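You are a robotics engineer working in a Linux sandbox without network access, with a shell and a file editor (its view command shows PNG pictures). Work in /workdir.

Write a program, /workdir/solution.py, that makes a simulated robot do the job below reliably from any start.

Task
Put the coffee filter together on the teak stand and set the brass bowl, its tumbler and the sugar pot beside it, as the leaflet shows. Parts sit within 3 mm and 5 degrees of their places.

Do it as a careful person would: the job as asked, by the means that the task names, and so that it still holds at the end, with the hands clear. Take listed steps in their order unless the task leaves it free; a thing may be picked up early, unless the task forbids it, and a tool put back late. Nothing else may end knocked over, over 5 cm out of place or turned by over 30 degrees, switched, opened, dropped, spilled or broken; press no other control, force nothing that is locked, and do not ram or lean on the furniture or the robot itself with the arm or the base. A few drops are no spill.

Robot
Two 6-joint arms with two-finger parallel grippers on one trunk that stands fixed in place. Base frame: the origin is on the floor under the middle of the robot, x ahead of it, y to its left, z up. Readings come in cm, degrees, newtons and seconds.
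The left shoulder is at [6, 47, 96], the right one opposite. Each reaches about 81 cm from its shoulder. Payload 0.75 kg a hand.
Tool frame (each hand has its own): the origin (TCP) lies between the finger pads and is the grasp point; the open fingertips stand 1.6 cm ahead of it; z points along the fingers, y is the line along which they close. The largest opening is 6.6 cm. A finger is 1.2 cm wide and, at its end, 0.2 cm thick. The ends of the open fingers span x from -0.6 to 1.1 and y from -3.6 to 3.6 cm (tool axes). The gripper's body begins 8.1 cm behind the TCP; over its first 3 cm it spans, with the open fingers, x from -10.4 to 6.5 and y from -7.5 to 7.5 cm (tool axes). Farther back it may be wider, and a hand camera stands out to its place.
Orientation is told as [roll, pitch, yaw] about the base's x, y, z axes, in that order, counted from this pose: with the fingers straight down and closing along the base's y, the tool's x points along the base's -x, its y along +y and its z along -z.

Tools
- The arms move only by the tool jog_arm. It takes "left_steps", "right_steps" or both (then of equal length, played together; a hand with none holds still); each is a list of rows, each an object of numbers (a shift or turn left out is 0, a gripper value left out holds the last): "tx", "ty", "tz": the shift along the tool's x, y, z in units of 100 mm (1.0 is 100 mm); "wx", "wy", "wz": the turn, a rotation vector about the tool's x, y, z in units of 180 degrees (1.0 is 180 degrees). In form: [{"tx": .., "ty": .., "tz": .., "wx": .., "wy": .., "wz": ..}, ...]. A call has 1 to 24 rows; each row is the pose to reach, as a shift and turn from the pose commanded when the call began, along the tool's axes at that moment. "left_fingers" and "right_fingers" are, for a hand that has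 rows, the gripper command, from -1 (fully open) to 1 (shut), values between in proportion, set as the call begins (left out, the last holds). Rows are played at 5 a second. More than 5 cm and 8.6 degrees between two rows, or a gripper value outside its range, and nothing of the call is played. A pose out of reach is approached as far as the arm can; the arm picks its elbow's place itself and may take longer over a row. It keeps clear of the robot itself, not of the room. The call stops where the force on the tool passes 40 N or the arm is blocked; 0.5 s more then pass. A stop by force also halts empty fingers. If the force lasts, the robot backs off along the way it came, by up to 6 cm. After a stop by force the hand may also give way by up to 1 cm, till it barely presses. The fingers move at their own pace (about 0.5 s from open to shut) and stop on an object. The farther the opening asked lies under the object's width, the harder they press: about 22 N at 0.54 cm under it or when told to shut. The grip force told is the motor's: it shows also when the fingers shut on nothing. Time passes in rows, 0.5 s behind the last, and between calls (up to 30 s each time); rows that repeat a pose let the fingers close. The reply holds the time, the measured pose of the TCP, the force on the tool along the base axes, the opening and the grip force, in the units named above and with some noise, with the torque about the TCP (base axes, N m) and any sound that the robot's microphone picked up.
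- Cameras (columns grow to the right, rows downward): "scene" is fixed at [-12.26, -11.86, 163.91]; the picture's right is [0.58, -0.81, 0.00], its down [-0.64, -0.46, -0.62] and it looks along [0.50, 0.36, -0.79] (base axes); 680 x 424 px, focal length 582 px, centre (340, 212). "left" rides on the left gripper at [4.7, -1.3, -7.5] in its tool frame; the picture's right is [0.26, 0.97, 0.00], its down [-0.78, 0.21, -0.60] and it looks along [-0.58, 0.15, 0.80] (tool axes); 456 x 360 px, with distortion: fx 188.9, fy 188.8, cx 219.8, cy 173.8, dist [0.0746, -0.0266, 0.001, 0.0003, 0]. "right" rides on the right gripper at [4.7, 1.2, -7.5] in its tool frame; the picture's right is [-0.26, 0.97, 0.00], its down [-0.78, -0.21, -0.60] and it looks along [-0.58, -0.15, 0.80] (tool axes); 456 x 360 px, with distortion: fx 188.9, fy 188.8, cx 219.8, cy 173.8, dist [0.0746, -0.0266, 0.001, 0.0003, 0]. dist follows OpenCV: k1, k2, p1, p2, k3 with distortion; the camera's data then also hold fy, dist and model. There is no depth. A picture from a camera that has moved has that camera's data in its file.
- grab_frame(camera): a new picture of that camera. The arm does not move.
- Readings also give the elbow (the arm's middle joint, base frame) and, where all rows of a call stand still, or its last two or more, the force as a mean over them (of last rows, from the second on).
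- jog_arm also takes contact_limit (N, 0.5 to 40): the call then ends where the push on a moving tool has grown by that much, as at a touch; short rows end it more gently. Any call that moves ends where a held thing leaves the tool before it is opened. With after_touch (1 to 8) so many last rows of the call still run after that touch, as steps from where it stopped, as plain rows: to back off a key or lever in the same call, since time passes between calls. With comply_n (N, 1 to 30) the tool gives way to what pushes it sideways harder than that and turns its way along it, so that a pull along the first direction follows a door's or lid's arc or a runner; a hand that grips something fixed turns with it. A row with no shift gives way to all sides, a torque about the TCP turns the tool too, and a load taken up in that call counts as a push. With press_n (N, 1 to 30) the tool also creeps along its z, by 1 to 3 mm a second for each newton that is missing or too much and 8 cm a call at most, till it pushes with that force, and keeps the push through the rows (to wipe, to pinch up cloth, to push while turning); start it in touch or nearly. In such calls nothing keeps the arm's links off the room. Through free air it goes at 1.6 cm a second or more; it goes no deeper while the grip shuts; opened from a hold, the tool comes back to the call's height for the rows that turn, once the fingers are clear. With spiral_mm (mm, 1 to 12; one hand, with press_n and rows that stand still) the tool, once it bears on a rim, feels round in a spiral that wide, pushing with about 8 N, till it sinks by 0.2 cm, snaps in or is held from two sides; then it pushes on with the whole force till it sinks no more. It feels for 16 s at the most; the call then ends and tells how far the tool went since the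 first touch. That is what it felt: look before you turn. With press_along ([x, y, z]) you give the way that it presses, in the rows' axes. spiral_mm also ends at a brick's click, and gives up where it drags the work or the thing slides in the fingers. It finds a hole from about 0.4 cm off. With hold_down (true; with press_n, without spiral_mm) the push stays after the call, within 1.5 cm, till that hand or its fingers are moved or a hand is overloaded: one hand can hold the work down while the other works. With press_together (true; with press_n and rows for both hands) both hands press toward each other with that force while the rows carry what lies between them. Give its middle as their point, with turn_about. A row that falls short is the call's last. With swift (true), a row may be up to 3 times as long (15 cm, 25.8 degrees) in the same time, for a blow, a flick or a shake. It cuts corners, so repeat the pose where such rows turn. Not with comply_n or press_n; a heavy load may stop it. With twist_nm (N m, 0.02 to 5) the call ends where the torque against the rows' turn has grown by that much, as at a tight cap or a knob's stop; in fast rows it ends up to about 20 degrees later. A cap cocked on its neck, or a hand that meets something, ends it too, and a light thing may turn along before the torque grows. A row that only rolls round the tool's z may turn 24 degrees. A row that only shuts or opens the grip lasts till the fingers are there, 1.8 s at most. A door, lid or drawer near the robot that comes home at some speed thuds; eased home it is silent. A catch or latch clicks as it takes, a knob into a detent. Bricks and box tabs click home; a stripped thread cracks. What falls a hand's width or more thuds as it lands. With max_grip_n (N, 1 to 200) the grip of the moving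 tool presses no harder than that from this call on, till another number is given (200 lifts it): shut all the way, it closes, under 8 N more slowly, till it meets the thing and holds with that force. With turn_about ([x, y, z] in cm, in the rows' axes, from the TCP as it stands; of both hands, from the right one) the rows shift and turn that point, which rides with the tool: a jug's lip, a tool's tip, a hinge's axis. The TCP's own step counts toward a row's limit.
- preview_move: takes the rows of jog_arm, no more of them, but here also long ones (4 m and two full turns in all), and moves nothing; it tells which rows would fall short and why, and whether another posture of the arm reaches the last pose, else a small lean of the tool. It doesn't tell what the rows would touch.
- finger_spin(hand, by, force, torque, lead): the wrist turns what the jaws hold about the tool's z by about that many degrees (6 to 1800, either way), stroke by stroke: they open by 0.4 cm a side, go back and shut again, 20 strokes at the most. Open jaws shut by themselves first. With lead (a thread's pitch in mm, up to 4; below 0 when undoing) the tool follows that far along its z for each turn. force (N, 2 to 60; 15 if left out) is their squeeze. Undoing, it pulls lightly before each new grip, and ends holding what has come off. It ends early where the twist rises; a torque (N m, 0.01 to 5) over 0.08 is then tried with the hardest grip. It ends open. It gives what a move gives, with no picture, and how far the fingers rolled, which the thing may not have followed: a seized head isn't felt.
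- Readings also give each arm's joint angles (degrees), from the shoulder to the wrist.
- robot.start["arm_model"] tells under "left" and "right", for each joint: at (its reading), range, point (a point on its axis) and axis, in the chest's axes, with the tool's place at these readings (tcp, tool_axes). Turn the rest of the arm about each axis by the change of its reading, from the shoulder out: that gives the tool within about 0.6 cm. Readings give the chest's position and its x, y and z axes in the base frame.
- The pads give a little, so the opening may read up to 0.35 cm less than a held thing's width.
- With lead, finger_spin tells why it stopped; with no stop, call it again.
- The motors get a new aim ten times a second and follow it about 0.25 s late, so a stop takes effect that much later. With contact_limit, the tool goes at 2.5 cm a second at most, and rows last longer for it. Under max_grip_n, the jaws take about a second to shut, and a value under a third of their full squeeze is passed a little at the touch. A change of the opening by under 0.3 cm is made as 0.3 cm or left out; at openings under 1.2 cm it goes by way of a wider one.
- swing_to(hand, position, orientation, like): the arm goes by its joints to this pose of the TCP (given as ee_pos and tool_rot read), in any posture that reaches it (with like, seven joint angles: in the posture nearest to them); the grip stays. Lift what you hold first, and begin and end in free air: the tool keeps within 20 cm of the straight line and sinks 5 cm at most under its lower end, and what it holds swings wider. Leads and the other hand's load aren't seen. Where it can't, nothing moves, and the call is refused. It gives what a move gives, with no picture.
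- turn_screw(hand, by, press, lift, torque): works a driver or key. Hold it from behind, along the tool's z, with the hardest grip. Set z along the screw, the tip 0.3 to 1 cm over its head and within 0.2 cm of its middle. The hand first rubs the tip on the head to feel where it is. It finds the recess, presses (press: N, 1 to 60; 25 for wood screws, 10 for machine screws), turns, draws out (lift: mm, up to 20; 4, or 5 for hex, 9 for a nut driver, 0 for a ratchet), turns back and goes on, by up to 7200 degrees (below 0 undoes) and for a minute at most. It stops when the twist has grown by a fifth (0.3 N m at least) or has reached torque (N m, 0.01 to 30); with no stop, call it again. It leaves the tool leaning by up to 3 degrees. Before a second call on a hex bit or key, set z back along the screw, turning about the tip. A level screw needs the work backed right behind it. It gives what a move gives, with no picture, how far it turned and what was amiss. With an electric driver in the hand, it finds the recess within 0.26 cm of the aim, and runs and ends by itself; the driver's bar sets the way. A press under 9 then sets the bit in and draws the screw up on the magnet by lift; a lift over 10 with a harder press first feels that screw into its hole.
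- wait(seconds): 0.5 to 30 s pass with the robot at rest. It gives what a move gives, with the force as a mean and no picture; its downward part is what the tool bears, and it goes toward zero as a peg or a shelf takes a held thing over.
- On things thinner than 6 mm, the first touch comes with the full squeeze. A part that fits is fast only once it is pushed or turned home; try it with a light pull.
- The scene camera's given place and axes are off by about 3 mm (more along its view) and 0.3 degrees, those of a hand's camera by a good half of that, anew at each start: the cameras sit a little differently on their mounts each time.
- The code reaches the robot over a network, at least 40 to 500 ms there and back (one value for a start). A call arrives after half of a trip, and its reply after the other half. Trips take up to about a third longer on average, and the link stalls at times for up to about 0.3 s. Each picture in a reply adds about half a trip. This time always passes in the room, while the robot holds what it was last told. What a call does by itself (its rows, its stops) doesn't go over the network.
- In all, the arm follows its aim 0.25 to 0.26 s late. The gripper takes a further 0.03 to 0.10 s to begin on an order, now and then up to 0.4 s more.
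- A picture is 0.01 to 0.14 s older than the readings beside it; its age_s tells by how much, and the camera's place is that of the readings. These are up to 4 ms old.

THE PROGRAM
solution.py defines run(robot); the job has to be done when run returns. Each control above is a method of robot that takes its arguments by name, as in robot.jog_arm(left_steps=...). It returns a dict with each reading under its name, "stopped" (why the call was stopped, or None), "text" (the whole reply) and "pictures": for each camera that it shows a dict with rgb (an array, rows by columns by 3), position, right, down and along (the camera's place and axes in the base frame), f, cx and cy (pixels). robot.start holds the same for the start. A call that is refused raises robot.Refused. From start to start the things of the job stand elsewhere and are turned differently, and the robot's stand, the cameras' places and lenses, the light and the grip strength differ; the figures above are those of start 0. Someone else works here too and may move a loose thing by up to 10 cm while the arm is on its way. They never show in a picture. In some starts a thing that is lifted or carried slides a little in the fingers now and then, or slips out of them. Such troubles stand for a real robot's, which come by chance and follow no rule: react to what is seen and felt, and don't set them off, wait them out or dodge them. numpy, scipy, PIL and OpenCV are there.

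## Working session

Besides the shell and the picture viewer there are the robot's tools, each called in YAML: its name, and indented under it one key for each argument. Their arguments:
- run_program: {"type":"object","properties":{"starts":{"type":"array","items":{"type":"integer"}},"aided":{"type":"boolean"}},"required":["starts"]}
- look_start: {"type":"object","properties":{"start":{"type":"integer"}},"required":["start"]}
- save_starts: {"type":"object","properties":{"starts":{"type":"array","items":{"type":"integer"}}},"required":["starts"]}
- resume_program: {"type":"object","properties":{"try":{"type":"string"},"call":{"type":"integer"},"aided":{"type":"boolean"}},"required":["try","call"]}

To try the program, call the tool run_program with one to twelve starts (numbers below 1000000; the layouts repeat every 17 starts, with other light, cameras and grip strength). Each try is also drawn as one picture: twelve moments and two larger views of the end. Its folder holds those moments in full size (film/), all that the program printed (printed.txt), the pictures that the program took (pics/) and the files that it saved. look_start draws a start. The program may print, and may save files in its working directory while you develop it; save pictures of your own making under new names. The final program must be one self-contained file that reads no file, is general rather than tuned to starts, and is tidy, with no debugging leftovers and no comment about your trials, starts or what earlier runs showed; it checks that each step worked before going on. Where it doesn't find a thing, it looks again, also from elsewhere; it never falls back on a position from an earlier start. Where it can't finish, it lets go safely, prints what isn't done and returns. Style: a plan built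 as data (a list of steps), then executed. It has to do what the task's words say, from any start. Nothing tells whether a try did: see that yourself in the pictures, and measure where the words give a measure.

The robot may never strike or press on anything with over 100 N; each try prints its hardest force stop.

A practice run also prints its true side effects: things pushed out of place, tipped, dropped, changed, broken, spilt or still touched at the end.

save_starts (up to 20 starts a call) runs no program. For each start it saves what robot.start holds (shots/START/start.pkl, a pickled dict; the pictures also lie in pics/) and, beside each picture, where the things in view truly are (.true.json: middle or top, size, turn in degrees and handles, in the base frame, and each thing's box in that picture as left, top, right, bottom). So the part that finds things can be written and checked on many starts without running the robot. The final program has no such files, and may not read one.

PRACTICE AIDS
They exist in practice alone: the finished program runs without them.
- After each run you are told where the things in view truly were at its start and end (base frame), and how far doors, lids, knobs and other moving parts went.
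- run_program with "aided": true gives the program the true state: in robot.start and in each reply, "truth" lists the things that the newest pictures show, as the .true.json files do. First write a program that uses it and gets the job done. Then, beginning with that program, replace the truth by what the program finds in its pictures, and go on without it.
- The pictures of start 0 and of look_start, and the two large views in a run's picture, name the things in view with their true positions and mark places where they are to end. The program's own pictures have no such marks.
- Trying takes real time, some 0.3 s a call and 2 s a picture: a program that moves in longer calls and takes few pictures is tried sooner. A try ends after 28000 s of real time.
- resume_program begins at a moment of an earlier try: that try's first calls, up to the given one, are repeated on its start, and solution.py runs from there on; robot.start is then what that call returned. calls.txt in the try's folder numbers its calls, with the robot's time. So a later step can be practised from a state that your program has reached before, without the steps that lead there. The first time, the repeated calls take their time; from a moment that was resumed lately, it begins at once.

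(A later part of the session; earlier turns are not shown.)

```bash
cd /workdir && cat src/5_arm.py src/6_planning.py
```

```text
# --------------------------------------------------------------------------------------- arm

class Arm:
    """One arm, with running estimates of how it errs and of how its joints stick."""
    JOINTS = [0, 1, 3, 4, 5, 6]
    BASE, OFFSET, FLEX, PLAY, MOUNT = (slice(k, k + 6) for k in range(0, 30, 6))
    ERROR_SPREAD = np.array([1.5, 1.5, 0.7, 0.15, 0.15, 0.5,
                             1, 1, 1, 2.5, 2.5, 2.5,
                             0, 0.15, 0.15, 0.5, 0.5, 0.5,
                             0.08, 0.08, 0.08, 0.12, 0.12, 0.12,
                             0.17, 0.17, 0.35, 0.2, 0.2, 0.2])
    FRICTION = np.array([0.3, 0.55, 0.38, 0.25, 0.15, 0.25])

    def __init__(self, robot, side):
        self.robot, self.side, self.sign = robot, side, 1 if side == 'left' else -1
        start = robot.start
        model, chest = start['arm_model'][side], np.array(start['chest position'])
        self.home, self.limits, pivots, axes = (np.array(model[key], float)[self.JOINTS]
                                                for key in ('at', 'range', 'point', 'axis'))
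        self.pivots, self.axes = pivots + chest, unit(axes)
        self.shoulder = self.pivots[1]
        self.home_tool = frame(model['tcp'] + chest, Rotation.from_matrix(
            np.transpose(model['tool_axes'])).as_matrix())
        self.errors, self.covariance = np.zeros(30), np.diag(self.ERROR_SPREAD ** 2)
        self.lead = np.c_[np.zeros((6, 2)), self.FRICTION]
        self.lead_covariance = np.tile(np.diag([0.15, 0.1, 0.08]) ** 2, (6, 1, 1))
        self.read(start)
        self.mount = inverse(self.reading) @ Picture(start['pictures'][side]).pose
        self.parking = np.r_[self.shoulder + [19, -5 * self.sign, 14], 0, 0, 0]
        self.gate = np.r_[self.shoulder + [19, -20 * self.sign, 14], 0, 0, 0]
        self.last_seen, self.aim, self.held = self.joints, None, None
        self.mount_known = self.anchored = False

    @property
    def loaded(self):
        return self.held is not None and self.opening > 0.06

    def read(self, reply):
        self.reading = tool_frame(np.r_[reply[self.side + '_ee_pos'], reply[self.side + '_tool_rot']])
        self.opening = reply[self.side + '_opening']
        coarse = np.array(reply[self.side + '_joint angles'])[self.JOINTS]
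        self.joints = self.solve(self.reading, coarse, lambda joints: self.chain(joints)[0])[0]

    def chain(self, joints):
        """The tool's frame, and the joints' pivots and axes, as the motors tell them."""
        link, pivots, axes = frame(np.zeros(joints.shape[:-1] + (3,))), [], []
        for k, (pivot, axis) in enumerate(zip(self.pivots, self.axes)):
            pivots.append(link[..., :3, :3] @ pivot + link[..., :3, 3])
            axes.append(link[..., :3, :3] @ axis)
            rotation = turn((joints[..., k:k + 1] - self.home[k]) * axis)
            link = link @ frame(pivot - rotation @ pivot, rotation)
        return link @ self.home_tool, np.stack(pivots, -2), np.stack(axes, -2)

    def loads(self, joints):
        """Roughly the torque of gravity on each joint, in N m."""
        tool, pivots, axes = self.chain(joints)
        masses = ((0.8, pivots[..., 1:3, :].mean(-2), 1), (0.9, pivots[..., 3, :], 3),
                  (0.8, carry(tool, np.array([[-1.8, 0, -11]]))[..., 0, :], 5))
        return sum(-0.1 * mass * np.cross(axes, place[..., None, :] - pivots)[..., 2]
                   * (np.arange(6) <= last) for mass, place, last in masses)

    def tool(self, joints=None, errors=None):
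        """Where the tool truly is."""
        joints = self.joints if joints is None else joints
        errors = self.errors if errors is None else errors
        bent = (joints + errors[..., self.OFFSET] + errors[..., self.PLAY]
                + errors[..., self.FLEX] * self.loads(joints))
        base = frame(self.shoulder) @ nudge(errors[..., self.BASE]) @ frame(-self.shoulder)
        return base @ self.chain(bent)[0]

    def camera_on_tool(self, errors):
        return self.mount @ nudge(errors[..., self.MOUNT])

    def camera(self, errors):
        return self.tool(errors=errors) @ self.camera_on_tool(errors)

    def pose(self):
        """The true pose, with the yaw counted on so that it tells how the wrist is wound."""
        pose = tool_pose(self.tool())
        pose[5] += 360 * np.round((self.joints[5] - self.joints[0] - pose[5]) / 360)
        return pose

    def solve(self, targets, joints, forward):
        """Joint angles that bring `forward` to the targets, and how far it stays off."""
        for _ in range(25):
            now = forward(joints)
            miss = np.concatenate([targets[..., :3, 3] - now[..., :3, 3], 20 * np.radians(
                angles(targets[..., :3, :3] @ np.swapaxes(now[..., :3, :3], -1, -2)))], -1)
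            if np.abs(miss).max() < 1e-3:
                break
            _, pivots, axes = self.chain(joints)
            rates = np.concatenate([np.cross(axes, now[..., None, :3, 3] - pivots), 20 * axes], -1)
            step = np.degrees(np.linalg.solve(rates @ np.swapaxes(rates, -1, -2) + 0.1 * np.eye(6),
                                              rates @ miss[..., None])[..., 0])
            joints = joints + step * 20 / np.maximum(20, np.abs(step).max(-1, keepdims=True))
        return joints, length(miss)

    def joints_for(self, poses):
        """Joint angles for true poses, and the room left to the nearest joint limit."""
        targets = tool_frame(poses)
        wrist = targets[..., :3, 3] - 20 * targets[..., :3, 2] - self.shoulder
        waist = -bearing(wrist)
        guess = np.stack(np.broadcast_arrays(waist, 20, 70, 0, 80, waist + poses[..., 5]), -1)
        joints, miss = self.solve(targets, guess, self.tool)
        room = np.minimum(joints - self.limits[:, 0], self.limits[:, 1] - joints).min(-1)
        room = np.min([room, joints[..., 4] - 15, joints[..., 2] - 20], 0)
        return joints, np.where(miss < 0.02, room, -90)

    def anchor(self, camera):
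        """Takes the likeliest errors that put the camera at this frame as a first estimate."""
        errors, noise = self.errors, np.diag(np.repeat([0.2, 0.4], 3) ** 2)
        for _ in range(3):
            misses = step_of(inverse(camera) @ self.camera(np.vstack([errors, errors + 1e-3 * np.eye(30)])))
            slopes = (misses[1:] - misses[0]).T / 1e-3
            errors = self.errors + self.covariance @ slopes.T @ np.linalg.solve(
                slopes @ self.covariance @ slopes.T + noise, slopes @ (errors - self.errors) - misses[0])
        self.errors = errors

    def doubt(self):
        """Takes back some trust in the estimate, so that a wrong one can be put right."""
        spread = 0.2 * self.ERROR_SPREAD
        spread[self.MOUNT] = 0
        self.covariance, self.anchored = self.covariance + np.diag(spread ** 2), False

    def forget_play(self):
        """The play in the gears is taken up anew once the joints have moved."""
        keep = np.ones(30)
        keep[self.PLAY] = np.exp(-0.05 - np.abs(self.joints - self.last_seen).max() / 8)
        self.errors, self.last_seen = self.errors * keep, self.joints
        self.covariance = (self.covariance * np.outer(keep, keep)
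                           + np.diag((1 - keep ** 2) * self.ERROR_SPREAD ** 2))

    def take_over(self):
        """Commands the pose where the arm stands, so that later rows count from a known one."""
        pose = tool_pose(self.reading)
        like = np.insert(self.joints, 2, 0.0)
        self.aim = self.reading
        with suppress(self.robot.Refused):
            self.read(self.robot.swing_to(hand=self.side, position=pose[:3].tolist(),
                                          orientation=pose[3:].tolist(), like=like.tolist()))

    def play(self, aims, opening=None):
        """Plays commanded frames as rows."""
        for first in range(0, len(aims), 24):
            steps = step_of(inverse(self.aim) @ aims[first:first + 24]) / np.repeat([10, 180], 3)
            order = {self.side + '_steps': [dict(zip(('tx', 'ty', 'tz', 'wx', 'wy', 'wz'), row))
                                            for row in steps.tolist()]}
            if opening is not None:
                order[self.side + '_fingers'] = float(np.clip(1 - opening / 3.3, -1, 1))
            reply = self.robot.jog_arm(**order)
            self.aim = aims[first:first + 24][-1]
            self.read(reply)
            if reply['stopped'] or 'out of reach' in reply['text']:
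                self.take_over()
                raise Trouble(f"the {self.side} arm was stopped: {reply['stopped']}")

    def grip(self, opening):
        if self.aim is None:
            self.take_over()
        self.play(np.array([self.aim] * 4), opening)

    def move(self, *waypoints, pace=3.0, free=True, opening=None):
        """Follows straight lines through true poses, leading each joint by its sag and friction."""
        if self.aim is None:
            self.take_over()
        poses = spaced([self.pose(), *waypoints], pace)
        joints, room = self.joints_for(poses)
        if room.min() < -12 or (np.clip(joints, *self.limits.T) != joints).any():
            raise Trouble(f'the {self.side} arm does not reach')
        strides = np.diff(np.vstack([self.joints, joints]), axis=0)
        heading = np.clip(strides / 0.08, -1, 1)
        terms = np.stack([self.loads(joints), np.ones_like(joints), heading], -1)
        aims = joints + (terms * self.lead).sum(-1)
        before = self.joints
        self.play(self.chain(np.vstack([aims, aims[-1:]]))[0], opening)
        if free:
            self.learn_lead(terms[-1], aims[-1] - self.joints, np.abs(joints[-1] - before))

    def settle(self, target, tolerance, tries, point=(0, 0, 0)):
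        """Repeats a small move until a point of the tool is where it should be; tells the miss."""
        for _ in range(tries):
            self.move(target, pace=1.5)
            miss = length(((self.tool() - tool_frame(target)) @ [*point, 1])[:3] * [1, 1, 0.6])
            if miss < tolerance:
                break
        return miss

    def lower(self, target, height):
        """Goes down from a height to just under a pose, in stages, and no farther once caught."""
        for level in np.linspace(height, -0.2, int(np.ceil((height + 0.2) / 1.6)) + 1)[1:]:
            self.move(raised(target, level), pace=0.4, free=False)
            if self.pose()[2] > target[2] + level + 0.6:
                break

    def learn_lead(self, terms, lead, travel):
        for k in np.flatnonzero(travel > 0.1):
            covariance = self.lead_covariance[k] + np.diag([0, 0.02, 0.01]) ** 2
            noise = 0.15 + 0.03 * min(travel.max(), 10)
            gain = covariance @ terms[k] / (terms[k] @ covariance @ terms[k] + noise ** 2)
            self.lead[k] += gain * np.clip(lead[k] - terms[k] @ self.lead[k], -0.8, 0.8)
            self.lead_covariance[k] = covariance - np.outer(gain, terms[k] @ covariance)


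def spaced(waypoints, pace):
    """Poses along the waypoints, `pace` cm or twice as many degrees apart, easing in and out."""
    waypoints = np.array(waypoints, float)
    legs = np.diff(waypoints, axis=0)
    rows = np.maximum(length(legs[:, :3]), length(legs[:, 3:]) / 2) / pace
    poses = []
    for start, leg, count in zip(waypoints, legs, rows):
        ends = [0.2, 0.7] if count > 1.5 else []
        middle = np.linspace(0.7 * bool(ends), count - 0.7 * bool(ends),
                             1 + int(np.ceil(count - 1.4 * bool(ends))))[1:]
        shares = np.r_[ends, middle, [count - 0.2, count] if ends else []] / max(count, 1e-9)
        poses += [start + share * leg for share in (shares if len(shares) else [1])]
    return np.array(poses)


# ---------------------------------------------------------------------------------- planning

Grasp = namedtuple('Grasp', 'cost arm part grip hold yaw')

HAND = np.array([[x, y, -9.7, 1.7] for x in (-1.4, 1.4) for y in (-6, -3, 0, 3, 6)]
                + [[4.8, y, -8.9, 1.9] for y in (-1.3, 1.3)]
                + [[-8.3, 0, -10.8, 2.4], [-7.5, 0, -13, 2.4], [-4.5, 0, -12, 2.4],
                   [0, 0, -13.5, 4], [0, 0, -17, 3.5], [0, 0, -20, 3.5]])
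FINGER = np.array([[0.3, 0.1, 1.2, 0.5], [0.3, 0.4, -0.2, 0.75], [0.4, 0.8, -1.8, 1.1],
                   [0.4, 1.1, -3.5, 1.5], [0.7, 1.4, -5.8, 2.1]])


def planned_hold(part, grip, lean, side):
    """The part's frame in the tool's when it is gripped with this lean, on this side."""
    axes = tool_frame([0, 0, 0, -side * grip.roll, lean, 0])[:3, :3]
    contact = grip.height * UP
    if grip.kind == 'wall':
        lip = part.radius - grip.width / 2 - 0.11 * grip.depth
        contact += side * lip * unit(axes[:, 1] * [1, 1, 0]) - [0.4 * grip.depth * axes[0, 2], 0, 0]
    return inverse(frame(contact - axes @ grip.contact, axes))


def holding_poses(hold, place, yaws):
    """Tool poses at these yaws that have the held part upright with its foot on the place."""
    pose = tool_pose(inverse(hold))
    yaws = np.asarray(yaws, float)
    poses = np.zeros(yaws.shape + (6,)) + pose
    poses[..., :3] = place + turn((yaws - pose[5])[..., None] * UP) @ pose[:3]
    poses[..., 5] = yaws
    return poses


class Space:
    """The room that the hand has among the parts.

    The leaflet and tall kitchen things stand behind and to the left of the working area, so the
    hand keeps within that area or above them, as far as it can.
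    """
    TALL, PLATFORM_TOP, PLATFORM_FRONT = 28.0, 83.0, 23.0

    def __init__(self, stand, bodies):
        self.stand, self.bodies = stand, bodies
        self.spots = np.array([[*body.place[:2], TABLE] for body in bodies.values()])
        places = carry(inverse(stand.pose), self.spots)
        self.back = STAND.half_depth + 2.5
        self.left = max(places[:, 1].max() + 3.5, STAND.half_width + 9)
        self.front = min(places[:, 0].min(), -12) - 5

    def judge(self, arm, poses, opening, touching=None, load=None):
        """For each pose: room to the joint limits, gap to things, and overhang out of the area.

        The fingers may touch what stands at the place `touching`.  A `load` is given extra room
        below, as it may slide.
        """
        joints, room = arm.joints_for(poses)
        tools, pivots = tool_frame(poses), arm.chain(joints)[1]
        balls = np.vstack([(FINGER + [0, opening / 2, 0, 0]) * [1, side, 1, 1] for side in (-1, 1)]
                          + [HAND])
        forearm = np.moveaxis(np.linspace(pivots[..., 4, :], pivots[..., 2, :], 7)[1:], 0, -2)
        hull = carry(load.pose, load.shape.hull) if load else np.zeros((0, 3))
        centres = np.concatenate([carry(tools, balls[:, :3]), forearm,
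                                  carry(tools, hull) - (HEADROOM - 2) * UP], -2)
        radii = np.r_[balls[:, 3], np.full(6, 3.0), np.zeros(len(hull))]
        local = carry(inverse(self.stand.pose), centres)
        x, y, z = np.moveaxis(local, -1, 0)
        gaps = [z, length(np.maximum(0, np.abs(local) - STAND.corner)),
                (centres[..., ::2] - [self.PLATFORM_FRONT, self.PLATFORM_TOP]).max(-1)]
        for body in self.bodies.values():
            offset = centres - body.place
            gaps.append(np.hypot(np.maximum(0, length(offset[..., :2]) - body.shape.radius),
                                 np.maximum(0, offset[..., 2] - body.shape.height)))
            if touching is not None and length((body.place - touching)[:2]) < 1.5:
                gaps[-1][..., :2 * len(FINGER)] = 9
        gaps = np.min(gaps, 0)
        if touching is not None:
            gaps[..., :2 * len(FINGER)] += 0.5
        beyond = np.maximum(x - self.back, np.minimum(y - self.left, x - self.front))
        overhang = np.minimum(beyond, self.TALL - z) + radii
        return room, (gaps - radii).min(-1), np.maximum(0, overhang.max(-1))

    def best_yaw(self, arm, hold, place, rise, opening, squareness):
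        """The lowest cost of holding a part at a place and up to `rise` above it, and its yaw."""
        yaws = bearing(place - arm.shoulder) + np.arange(-120, 121, 10)
        column = raised(holding_poses(hold, place, yaws), np.linspace([0], [rise], 3))
        room, gap, overhang = self.judge(arm, column, opening, place)
        room, gap, overhang = room.min(0), gap.min(0), overhang.max(0)
        askew = yaws - bearing(self.stand.pose[:3, 0])
        costs = (100 * (room < 3) + 0.1 * np.maximum(0, 12 - room)
                 + 100 * (gap < 0.1) + 2 * np.maximum(0, 1.5 - gap) ** 2
                 + overhang + 0.5 * overhang ** 2 + squareness * (askew / 45) ** 2)
        return costs.min(), yaws[costs.argmin()]

    def best_grasp(self, arms, part, goal, rise):
        """The cheapest grasp that serves both where the part is and at its goal."""
        grasps, place = [], self.bodies[part].place
        for arm, (rank, grip) in itertools.product(arms, enumerate(part.grips)):
            sides = (-1, 1) if grip.kind == 'wall' else (0,)
            for lean, side in itertools.product(range(10, -grip.lean - 1, -5), sides):
                hold = planned_hold(part, grip, lean, side)
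                cost, yaw = self.best_yaw(arm, hold, place, HOVER, grip.gape, 0.1)
                if cost < 100:
                    cost += self.best_yaw(arm, hold, goal, rise, grip.slack, 0.5)[0]
                grasps.append(Grasp(cost + rank + (lean / 25) ** 2, arm, part, grip, hold, yaw))
        return min(grasps, key=lambda grasp: grasp.cost)

    def free_spots(self, part):
        """Places, at and beside those where parts first stood, that have room for this one."""
        spots = (self.spots[:, None] + np.vstack([np.zeros(3), ring(2.5, 0, 4)[:-1]])).reshape(-1, 3)
        beyond = np.abs(carry(inverse(self.stand.pose), spots)) - STAND.corner
        gaps = [length(np.maximum(0, beyond)), spots[:, 0] - self.PLATFORM_FRONT]
        gaps += [length((spots - body.place)[:, :2]) - body.shape.radius
                 for body in self.bodies.values()]
        gaps = np.min(gaps, 0) - part.radius
        return spots[gaps >= min(2, gaps.max())]

    def best_spot(self, arm, load):
        """The lowest cost of standing a held part on a free spot, and the pose for that.

        The part may be left leaning, but better so little that it falls upright by itself.
        """
        part, hold = load.shape, load.pose
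        fingers, options = inverse(hold)[:3, 2], []
        steep = np.degrees(np.arctan(part.profile[0, 0] / part.height))
        for tilt in range(0, 181 - int(tilt_of(hold)) + 10, 10):
            if options and min(options, key=lambda option: option[0])[0] < (tilt / steep) ** 2 + 1:
                break
            level = hold @ inverse(part.tipped(tilt, unit(np.cross(UP, fingers))))
            for spot in self.free_spots(part):
                cost, yaw = self.best_yaw(arm, level, spot, HEADROOM, load.grip.slack, 0)
                cost += (tilt / steep) ** 2 + 0.02 * length(spot - arm.pose()[:3])
                options.append((cost, holding_poses(level, spot, yaw)))
        return min(options, key=lambda option: option[0])

    def route(self, arm, goal, opening):
        """Waypoints to a pose, as low and as direct as the things on the way allow."""
        ends = np.array([arm.pose(), goal])
        _, gaps, overhangs = self.judge(arm, ends, opening, load=arm.held)
        floor, options = ends[:, 2].max(), []
        for height in np.arange(floor, max(floor, 111) + 0.1, 1.5):
            for inward in (0, 4, 9):
                tops = ends.copy()
                tops[:, :2] -= inward * unit(ends[:, :2] - arm.shoulder[:2])
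                tops[:, 2] = height
                poses = spaced([ends[0], *tops, goal], 2)
                room, gap, overhang = self.judge(arm, poses, opening, load=arm.held)
                needed = (gaps + 0.4 * length(poses[:, None, :2] - ends[:, :2])).min(1).clip(max=2)
                fault = (100 * (room.min() < 2) + 5 * max(0, (needed - gap).max() - 0.2)
                         + 3 * max(0, overhang.max() - overhangs.max() - 0.2))
                if fault == 0:
                    return [*tops, goal]
                options.append((fault + 0.01 * (height + inward), [*tops, goal]))
        return min(options, key=lambda option: option[0])[1]
```

```bash
cd /workdir && cat src/7_workplace.py src/8_handling.py
```

```text
# --------------------------------------------------------------------------------- workplace

class Workplace:
    """What is known of the table, and the ways of looking that keep it up to date."""
    # Viewpoints as (arm, x and y from the stand's middle, height, yaw).
    SURVEY = [(1, -7, -14, 30, 0), (1, -7, 0, 27, 20), (0, -7, 12, 30, 0), (0, -7, -4, 27, -20),
              (0, -14, 16, 31, 25), (0, 0, 8, 33, -40), (1, -14, -18, 31, -25), (1, 0, -8, 33, 40)]
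    # Spreads of the pose: of the stand, which slides easily, and of parts.
    CREEP = [0.06, 0.06, 0, 0, 0, 0.15]
    STANDING = [0.4, 0.4, 0.02, 0, 0, 0]
    PERCHED = [0.3, 0.3, 0.3, 3, 3, 0]
    SEATED = [0.05, 0.05, 0.02, 0, 0, 0]

    def __init__(self, robot):
        self.robot = robot
        self.arms = [Arm(robot, 'left'), Arm(robot, 'right')]
        self.stand, self.space, self.working = None, None, None
        self.bodies, self.seated, self.mistakes = {}, set(), []

    def grab(self, camera):
        return Picture(self.robot.grab_frame(camera=camera)['pictures'][camera])

    def snap(self, arm):
        """A picture from the hand, placed by the arm's estimate and with the fingers masked."""
        picture, fingers = self.grab(arm.side), Fingers(arm.opening)
        arm.forget_play()
        if arm.opening > WIDE_OPEN - 0.1 and not arm.mount_known:
            fit = EdgeFit(picture, fingers, lambda errors: inverse(arm.camera_on_tool(errors)))
            result = fit.solve(arm.errors, arm.covariance)
            if fit.match > 0.45:
                (arm.errors, arm.covariance), arm.mount_known = result, True
        for finger, side in enumerate((-1, 1)):
            for hull in fingers.hulls(side):
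                picture.hide(carry(inverse(arm.camera_on_tool(arm.errors)), hull), finger)
        picture.pose = arm.camera(arm.errors)
        return picture

    def measure(self, arm, picture, parts=()):
        """Fits the load, the stand and the parts, which corrects the arm too; returns the fits."""
        bodies = [body for body in (arm.held, self.stand) if body]
        bodies += [self.bodies[part] for part in parts]
        spreads = np.concatenate([body.spread for body in bodies])
        values = np.r_[arm.errors, np.zeros(len(spreads))]
        covariance = block_diag(arm.covariance, np.diag(spreads ** 2))

        def pose(values, body):
            if body not in bodies:
                return body.pose
            return body.moved(values[..., 30 + 6 * bodies.index(body):][..., :6])

        def view(values, body):
            if body is arm.held:
                return inverse(arm.camera_on_tool(values[..., :30])) @ pose(values, body)
            seen = inverse(arm.camera(values[..., :30]))
            if body.shape in self.seated:
                seen = seen @ pose(values, self.stand) @ inverse(self.stand.pose)
            return seen @ pose(values, body)

        fits = {}
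        for body in bodies:
            blockers = [(other.shape, view(values, other))
                        for other in (arm.held, *self.bodies.values()) if other not in (None, body)]
            fit = fits[body.shape] = EdgeFit(picture, body.shape, partial(view, body=body),
                                             blockers, body if body is arm.held else None)
            result = fit.solve(values, covariance)
            if fit.match > 0.4:
                values, covariance = result
        arm.errors, arm.covariance = values[:30], covariance[:30, :30]
        picture.pose = arm.camera(arm.errors)
        for body in bodies:
            if body is not self.stand:
                body.pose = pose(values, body)
        self.shift_stand(pose(values, self.stand))
        return fits

    def sight(self, arm, part):
        """Measures a part that should lie under the hand."""
        body = self.bodies[part]
        expected = body.place
        fits = self.measure(arm, self.snap(arm), [part])
        note('sight', part.name, told(fits), body.place, tilt_of(body.pose), length(body.place - expected))
        if fits[part].match < 0.42:
            self.mistakes.append(body)
        if fits[part].match < 0.42 or length(body.place - expected) > 1:
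            raise Trouble(f'the {part.name} is not where it was')

    def shift_stand(self, pose):
        for part in self.seated:
            self.bodies[part].pose = pose @ inverse(self.stand.pose) @ self.bodies[part].pose
        self.stand.pose = pose

    def draw_back(self, arm):
        """Brings the hand from wherever it starts to its parking place, keeping it high."""
        outward = arm.pose()[:2] - arm.shoulder[:2]
        near = arm.parking.copy()
        near[:2] = arm.shoulder[:2] + 22 * unit(outward)
        near[5] = bearing(outward) / 2
        arm.move(near, arm.parking, opening=WIDE_OPEN)

    def go(self, arm, goal, opening=None):
        """Travels to a pose over the table, with the other arm out of the way."""
        if self.working is not arm:
            self.park()
            self.working = arm
            arm.move(arm.gate, opening=opening)
        waypoints = self.space.route(arm, goal, opening or arm.opening) if self.space else [goal]
        arm.move(*waypoints, opening=opening)

    def park(self):
        arm = self.working
        if arm:
            self.go(arm, arm.gate)
            arm.move(arm.parking)
            self.working = None

    def view(self, arm, place, height, yaw=0):
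        """A picture of the place from as steeply above as the arm reaches, clear of the fingers."""
        pitches, shares = np.mgrid[10:-50:-10, 1:0.4:-0.1].T.reshape(-1, 2).T
        poses = np.array([[0, 0, TABLE + height, 0, pitch, yaw] for pitch in pitches], float)
        tools = tool_frame(poses)
        eyes, sights = (tools @ arm.mount)[:, :3, 3], tools[:, :3, :3] @ [-0.21, 0, 1]
        poses[:, :2] = (arm.shoulder + np.outer(shares, place - arm.shoulder)
                        - eyes - sights * (place[2] - eyes[:, 2:]) / sights[:, 2:])[:, :2]
        self.go(arm, poses[(arm.joints_for(poses)[1] > 6).argmax()], WIDE_OPEN)
        return self.snap(arm)

    def stand_in(self, picture, spread=(1, 1, 1, 3, 3, 3)):
        """The stand's pose as a picture shows it, or None."""
        best, room = (0.55, None), inverse(picture.pose)
        for _, guess in stand_guesses(picture)[:3]:
            blockers = [(part, room @ guess @ inverse(self.stand.pose) @ body.pose
                         if part in self.seated else room @ body.pose)
                        for part, body in self.bodies.items()]
            fit = EdgeFit(picture, STAND, lambda steps: room @ guess @ nudge(steps), blockers)
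            step, _ = fit.solve(np.zeros(6), np.diag(spread) ** 2)
            if fit.count > 120 and fit.match > best[0]:
                best = (fit.match, guess @ nudge(step))
        return best[1]

    def find_stand(self):
        """Finds the stand with the scene camera or, failing that, with a hand's."""
        pose = self.stand_in(self.grab('scene'), [1, 1, 0, 0, 0, 3])
        for arm, (x, y) in itertools.product(self.arms, ((46, 8), (52, 0), (42, 20), (42, -12))):
            if pose is None:
                pose = self.stand_in(self.view(arm, np.array([x, y * arm.sign, TABLE + 3]), 32))
        if pose is None:
            raise Trouble('the stand is not to be seen')
        self.stand = Body(STAND, flat_on_table(pose), self.CREEP)

    def locate(self, arm, picture):
        """Finds from the stand where a picture was taken; tells whether that worked."""
        seen = None if arm.anchored else self.stand_in(picture)
        if seen is not None:
            ends = np.array([[0, -STAND.half_width, 0], [0, STAND.half_width, 0]])
            moved = length(carry(seen, ends) - carry(self.stand.pose, ends)).max()
            if self.space and moved > 2:
                self.shift_stand(flat_on_table(seen))
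            arm.anchor(self.stand.pose @ inverse(seen) @ picture.pose)
        arm.anchored = self.measure(arm, picture)[STAND].match > 0.5
        return arm.anchored

    def likeness(self, pictures, part, level):
        """How much every place looks like the part; less so where it was looked for in vain."""
        scores, shares = np.sum([likeness(picture, part, level) for picture in pictures], 0)
        return scores / np.maximum(shares + 0.1, 1) - sum(
            0.15 * (length(TopView.grid - body.place[:2]) < 1.5)
            for body in self.mistakes if body.shape is part)

    def recognise(self, pictures, parts):
        """Places the parts where the pictures agree on them, the surest first; returns the rest."""
        x, y, _ = np.moveaxis(carry(inverse(self.stand.pose), TopView.points(0)), -1, 0)
        on_stand = (np.abs(x) < STAND.half_depth) & (np.abs(y) < STAND.half_width)
        maps = {part: np.where(on_stand, self.likeness(pictures, part, STAND.height),
                               self.likeness(pictures, part, 0)) for part in parts}
        taken = [body for part, body in self.bodies.items() if part not in parts]
        while maps:
            for (part, scores), body in itertools.product(maps.items(), taken):
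                apart = 0.7 * (part.radius + body.shape.radius)
                scores[length(TopView.grid - body.place[:2]) < apart] = -1
            part = max(maps, key=lambda part: maps[part].max() - part.sure)
            if maps[part].max() < part.sure:
                break
            cell = np.unravel_index(maps.pop(part).argmax(), on_stand.shape)
            level, spread = (STAND.height, self.PERCHED) if on_stand[cell] else (0, self.STANDING)
            self.bodies[part] = Body(part, frame(TopView.points(level)[cell]), spread)
            taken = [self.bodies[part]]
        return list(maps)

    def survey(self, parts):
        """Looks from one viewpoint after the other until all the parts are recognised."""
        pictures, missing = [], parts
        for count, (side, x, y, height, yaw) in enumerate(self.SURVEY):
            arm = self.arms[side]
            picture = self.view(arm, carry(self.stand.pose, np.array([[x, y, 3]]))[0], height, yaw)
            if self.locate(arm, picture):
                pictures.append(picture)
            if count % 2 and count > 2 and len(pictures) > 1:
                missing = self.recognise(pictures, parts)
                if not missing and all(arm.anchored for arm in self.arms):
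                    break
        note('survey', len(pictures), [part.name for part in missing])
        if len(pictures) < 2:
            self.stand = None if self.space is None else self.stand
            raise Trouble('the stand is not to be seen from the hands')
        self.space = self.space or Space(self.stand, self.bodies)


# ---------------------------------------------------------------------------------- handling

class Handling(Workplace):
    """Picks parts up, carries them and lets them go, checking every move."""

    def __init__(self, robot):
        super().__init__(robot)
        self.grasp, self.lifted = None, set()

    def grasp_pose(self, height):
        """The pose of the chosen grasp, so far above the part as it was last measured."""
        grasp, body = self.grasp, self.bodies[self.grasp.part]
        foot = body.place + grasp.grip.height * (body.pose[:3, 2] - UP)
        return holding_poses(grasp.hold, foot + height * UP, grasp.yaw)

    def reach_for(self, grasp):
        """Brings the open fingers just over a part, measuring it twice."""
        if grasp.cost > 100:
            raise Trouble(f'no grasp serves for the {grasp.part.name}')
        self.grasp, arm, clearance = grasp, grasp.arm, grasp.part.clearance(grasp.grip)
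        note('grasp', grasp.part.name, grasp.cost, arm.side, grasp.grip.depth, self.grasp_pose(0))
        self.go(arm, self.grasp_pose(max(HOVER, clearance + 1)), WIDE_OPEN)
        self.sight(arm, grasp.part)
        arm.settle(self.grasp_pose(clearance), 0.15, 2)
        self.sight(arm, grasp.part)

    def pick_up(self):
        _, arm, part, grip, planned, _ = self.grasp
        target = self.grasp_pose(0)
        arm.grip(grip.gape)
        arm.settle(raised(target, part.clearance(grip)), 0.1, 2)
        miss = arm.settle(target, 0.12, 3)
        note('at grasp', miss)
        if miss > 0.5:
            raise Trouble(f'the fingers did not get round the {part.name}')
        arm.grip(0)
        if not grip.fits(arm.opening):
            raise Trouble(f'the fingers did not close on the {part.name}')
        hold = inverse(arm.tool()) @ tool_frame(target) @ planned
        hold[1, 3] = planned[1, 3]
        arm.held = Load(part, grip, hold)
        del self.bodies[part]
        self.lifted.add(part)
        arm.move(raised(arm.pose(), 2.0), pace=1.0)
        self.check_load(arm)

    def check_load(self, arm, seats=()):
        """Measures how the load sits in the hand and where the hand is; returns the fits."""
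        load = arm.held
        if not load.grip.fits(arm.opening):
            raise Trouble(f'the {load.shape.name} is not properly in the hand')
        fits = self.measure(arm, self.snap(arm), seats)
        note('load', told(fits), (arm.tool() @ load.pose)[:3, 3], tilt_of(arm.tool() @ load.pose), load.place, arm.opening)
        if fits[load.shape].refuted:
            raise Trouble(f'the {load.shape.name} is not seen in the hand')
        load.match = min(load.match, fits[load.shape].match)
        return fits

    def has_slid(self, arm):
        """Looks whether the load has slid in the fingers, and if so follows it."""
        load, before, eye = arm.held, arm.held.pose, inverse(arm.camera_on_tool(arm.errors))
        slides = load.grip.slides(load.grasped, -arm.tool()[2, :3])
        if not arm.loaded:
            raise Trouble(f'the {load.shape.name} has slipped out')
        if arm.opening < load.grip.width / 2:
            load.pose = slides[-1]
        else:
            picture, best = self.snap(arm), 0.4
            for pose in (before, *slides):
                body = Load(load.shape, load.grip, pose)
                fit = EdgeFit(picture, load.shape, lambda steps: eye @ body.moved(steps), held=body)
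                step, _ = fit.solve(np.zeros(6), np.diag(body.spread) ** 2)
                if fit.match > best:
                    best, load.pose = fit.match + 0.03, body.moved(step)
                if pose is before and fit.match > 0.85 * load.match:
                    break
                note('   slide?', fit.match, fit.count, body.moved(step)[:3, 3], tilt_of(arm.tool() @ body.moved(step)))
        return length(carry(load.pose - before, load.shape.hull)).max() > 0.7

    def bring(self, arm, choose, rise):
        """Carries the load to `rise` over a pose, which it chooses anew if the load slides.

        What is pinched by its wall could swing down and drag, so it is looked at every few cm.
        """
        pace, rows = (1.5, 3) if arm.held.grip.kind == 'wall' else (2.5, 23)
        for _ in range(4):
            pose = choose()
            route = self.space.route(arm, raised(pose, rise), arm.opening)
            way = spaced([arm.pose(), *route], pace)
            for leg in np.array_split(way, np.ceil(len(way) / rows)):
                arm.move(*leg)
                if self.has_slid(arm):
                    note('SLID')
                    break
            else:
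                return pose
        raise Trouble(f'the {arm.held.shape.name} keeps sliding')

    def let_go(self):
        """Opens the fingers a little and draws them back, clear of the part."""
        _, arm, part, grip, _, _ = self.grasp
        if arm.loaded:
            self.bodies[part] = Body(part, frame((arm.tool() @ arm.held.pose)[:3, 3]), self.PERCHED)
        arm.grip(max(grip.slack, arm.opening))
        arm.held = self.grasp = None
        back = -arm.tool()[:3, 2]
        arm.move(arm.pose() + np.r_[back, 0, 0, 0] * part.clearance(grip) / max(back[2], 0.6), pace=1.5)

    def set_aside(self, arm):
        """Lowers the load onto a free spot, as upright as its hold allows."""
        self.has_slid(arm)
        pose = self.bring(arm, lambda: self.space.best_spot(arm, arm.held)[1], HEADROOM)
        note('aside', pose, tilt_of(tool_frame(pose) @ arm.held.pose))
        arm.lower(pose, HEADROOM)

    def free_hand(self):
        """Sets aside what is still in the hand, and draws the fingers back."""
        if self.grasp:
            for _ in range(2):
                with suppress(Trouble):
                    if self.grasp.arm.loaded:
                        self.set_aside(self.grasp.arm)
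                    break
            self.let_go()
```

```bash
cd /workdir && cat src/9_job.py dev/logger.py dev/build.sh
```

```text
# --------------------------------------------------------------------------------------- job

class Job(Handling):
    """Carries out a plan, looking round anew and trying again after every setback."""
    SETBACKS = 8
    # Where a part is tried, from the middle of its seat, until it goes in.
    TRIALS = [np.zeros(3), np.zeros(3), *ring(0.15, 0, 4)[:-1]]

    def __init__(self, robot, plan):
        super().__init__(robot)
        self.plan = plan

    def undone(self):
        return [step for step in self.plan if step.part not in self.seated]

    def goal(self, step):
        """Where the part's foot is to end: a seat that doesn't guide it counts only by half."""
        y = STAND.recesses[step.recess][0]
        place = carry(self.stand.pose, np.array([[0, y, step.level]]))[0]
        if step.seat:
            place[:2] += (1 if step.depth else 0.5) * (self.bodies[step.seat].place - place)[:2]
        return place

    def rise(self, step):
        """How far above its goal a part is first held, clear of its seat's rim."""
        rim = self.bodies[step.seat].place[2] + step.seat.height if step.seat else 0
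        return max(rim - self.goal(step)[2], step.depth) + HEADROOM

    def fits_seat(self, step, pose):
        off = pose[:3, 3] - self.goal(step)
        if length(off) < 2: note('   off', off, tilt_of(pose))
        return (abs(off[2]) < max(0.28, 0.12 * step.depth) and tilt_of(pose) < 3.5
                and length(off[:2]) < (0.35 if step.depth else 0.17))

    def approve(self, step):
        """Counts a part that was just sighted as seated if it is."""
        part, body = step.part, self.bodies[step.part]
        middle = body.place + part.rings[0][1] * (body.pose[:3, 2] - UP)
        if self.fits_seat(step, frame(middle, body.pose[:3, :3])):
            self.bodies[part] = Body(part, frame(np.r_[middle[:2], self.goal(step)[2]]), self.SEATED)
            self.seated.add(part)
        return part in self.seated

    def seating_pose(self, arm, step):
        load, goal = arm.held, self.goal(step)
        cost, yaw = self.space.best_yaw(arm, load.pose, goal, self.rise(step), load.grip.slack, 0.5)
        if cost > 100 or tilt_of(arm.tool() @ load.pose) > 15:
            raise Trouble(f'the {step.part.name} cannot be seated as it is held')
        return holding_poses(load.pose, goal, yaw)

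    def check_over_seat(self, arm, step):
        """Measures the load and its seat in one picture, and tells the load's frame."""
        if self.check_load(arm, [step.seat] if step.seat else [])[STAND].refuted:
            raise Trouble('the stand is not where it was')
        return arm.tool() @ arm.held.pose

    def put_down(self, arm, step):
        """Carries the load to its seat and lowers it, trying round the middle till it goes in."""
        def over(offset):
            return holding_poses(arm.held.pose, self.goal(step) + offset, yaw)

        yaw = self.bring(arm, partial(self.seating_pose, arm, step), self.rise(step))[5]
        self.check_over_seat(arm, step)
        drift, start = np.zeros(3), step.depth + 0.35
        for trial in self.TRIALS:
            aim = trial * bool(step.depth) - drift
            arm.settle(over(aim + start * UP), 0.15, 2, arm.held.place)
            self.check_over_seat(arm, step)
            miss = arm.settle(over(aim + start * UP), 0.06, 6, arm.held.place)
            arm.lower(over(aim), start)
            now = self.check_over_seat(arm, step)
            note('seat', miss, aim)
            if self.fits_seat(step, now):
                return
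            drift = 0.5 * np.clip(now[:3, 3] - self.goal(step) - aim, -0.2, 0.2) * [1, 1, 0]
        raise Trouble(f'the {step.part.name} does not go into its seat')

    def place(self, step):
        """One step of the plan."""
        if step.part not in self.bodies:
            raise Trouble(f'the {step.part.name} is not to be seen')
        grasp = self.space.best_grasp(self.arms, step.part, self.goal(step), self.rise(step))
        self.reach_for(grasp)
        if not self.approve(step):
            self.pick_up()
            self.put_down(grasp.arm, step)
            self.let_go()
            self.sight(grasp.arm, step.part)
            if not self.approve(step):
                raise Trouble(f'the {step.part.name} does not sit right')

    def view_goal(self, step):
        """A picture from straight over a step's goal, and the arm that took it."""
        goal, arm = self.goal(step), self.working or self.arms[0]
        if length((goal - arm.shoulder)[:2]) > 66:
            arm = min(self.arms, key=lambda arm: length(goal - arm.shoulder))
        picture = self.view(arm, goal + step.part.height * UP, 25)
        self.locate(arm, picture)
        return arm, picture

    def found_at_goal(self, step):
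        """Looks for a part at its goal, seated or not."""
        part, (arm, picture) = step.part, self.view_goal(step)
        near = length(TopView.grid - self.goal(step)[:2]) < 1.5
        scores = np.where(near, self.likeness([picture], part, step.level), -1)
        note('inspect', part.name, arm.anchored, scores.max())
        if not arm.anchored or scores.max() < 0.75 * part.sure:
            return False
        cell = np.unravel_index(scores.argmax(), scores.shape)
        self.bodies[part] = Body(part, frame(TopView.points(step.level)[cell]), self.PERCHED)
        fits = self.measure(arm, picture, [part])
        note('   ', told(fits))
        if fits[part].match < 0.5:
            del self.bodies[part]
        return part in self.bodies

    def review(self):
        """Looks at the topmost seated part in each recess; tells whether all are still there."""
        before = len(self.seated)
        for recess in reversed(STAND.recesses):
            for step in reversed(self.plan):
                if step.recess == recess and step.part in self.seated:
                    fits = self.measure(*self.view_goal(step), [step.part])
                    note('review', told(fits))
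                    if not fits[step.part].refuted:
                        break
                    self.seated.remove(step.part)
        return len(self.seated) == before

    def look_round(self):
        """Finds out how everything stands, at the start and after a setback."""
        self.free_hand()
        if self.stand is None:
            for arm in self.arms[::-1]:
                self.draw_back(arm)
            self.working = None
            self.find_stand()
        for arm in self.arms:
            arm.doubt()
        step = self.undone()[0]
        if step.part in self.lifted:
            if self.found_at_goal(step):
                return
            self.review()
        self.survey([step.part for step in self.undone()])

    def carry_out(self):
        setbacks, unsure = Counter(), True
        while self.undone() and max(setbacks.values(), default=0) < self.SETBACKS:
            try:
                if unsure:
                    self.look_round()
                unsure = False
                self.place(self.undone()[0])
                if not self.undone() and not self.review():
                    raise Trouble('a part is no longer in its place')
            except (Trouble, self.robot.Refused) as trouble:
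                print(f'Setback: {trouble}')
                note('SETBACK', trouble)
                setbacks[len(self.undone())] += 1
                unsure = True
        try:
            self.free_hand()
            self.park()
        except (Trouble, self.robot.Refused) as trouble:
            print(f'The hand could not be drawn clear: {trouble}')
        undone = ', '.join(step.part.name for step in self.undone())
        print(f'Not done: {undone}' if undone else 'All parts are in their places.')


def told(fits):
    return ' '.join(f'{shape.name[:5]} {fit.match:.2f}/{fit.count}' for shape, fit in fits.items())


def note(*items):
    print(*(np.round(item, 2) if isinstance(item, (float, np.ndarray)) else item for item in items))


def run(robot):
    Job(robot, PLAN).carry_out()

import pickle as _pk, traceback as _tb
class _Log:
    def __init__(s, robot):
        s._r=robot; s.start=robot.start; s.Refused=robot.Refused; s.calls=[]
    def __getattr__(s, name):
        def call(**kw):
            try: r=getattr(s._r,name)(**kw)
            except s.Refused as e:
                s.calls.append((name,kw,{'refused':str(e)})); raise
            k=dict(r); k['pictures']={c:{a:b for a,b in p.items() if a!='rgb'} for c,p in r.get('pictures',{}).items()}
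            s.calls.append((name,kw,k)); return r
        return call
_run=run
_notes=[]; _LOG=[]
def note(*items): _notes.append(f'{len(_LOG[0].calls)} '+' '.join(str(np.round(i,2) if isinstance(i,(float,np.ndarray)) else i) for i in items))
np.set_printoptions(suppress=True,linewidth=200)
def run(robot):
    log=_Log(robot); _LOG.append(log)
    try: _run(log)
    except Exception: print(_tb.format_exc())
    finally: open('notes.txt','w').write('\n'.join(_notes)); _pk.dump(dict(start=robot.start,calls=log.calls),open('log.pkl','wb'))
#!/bin/bash
cd /workdir; cat src/[0-9]*.py "$@" > solution.py; python -c "import ast;ast.parse(open('solution.py').read())"
```

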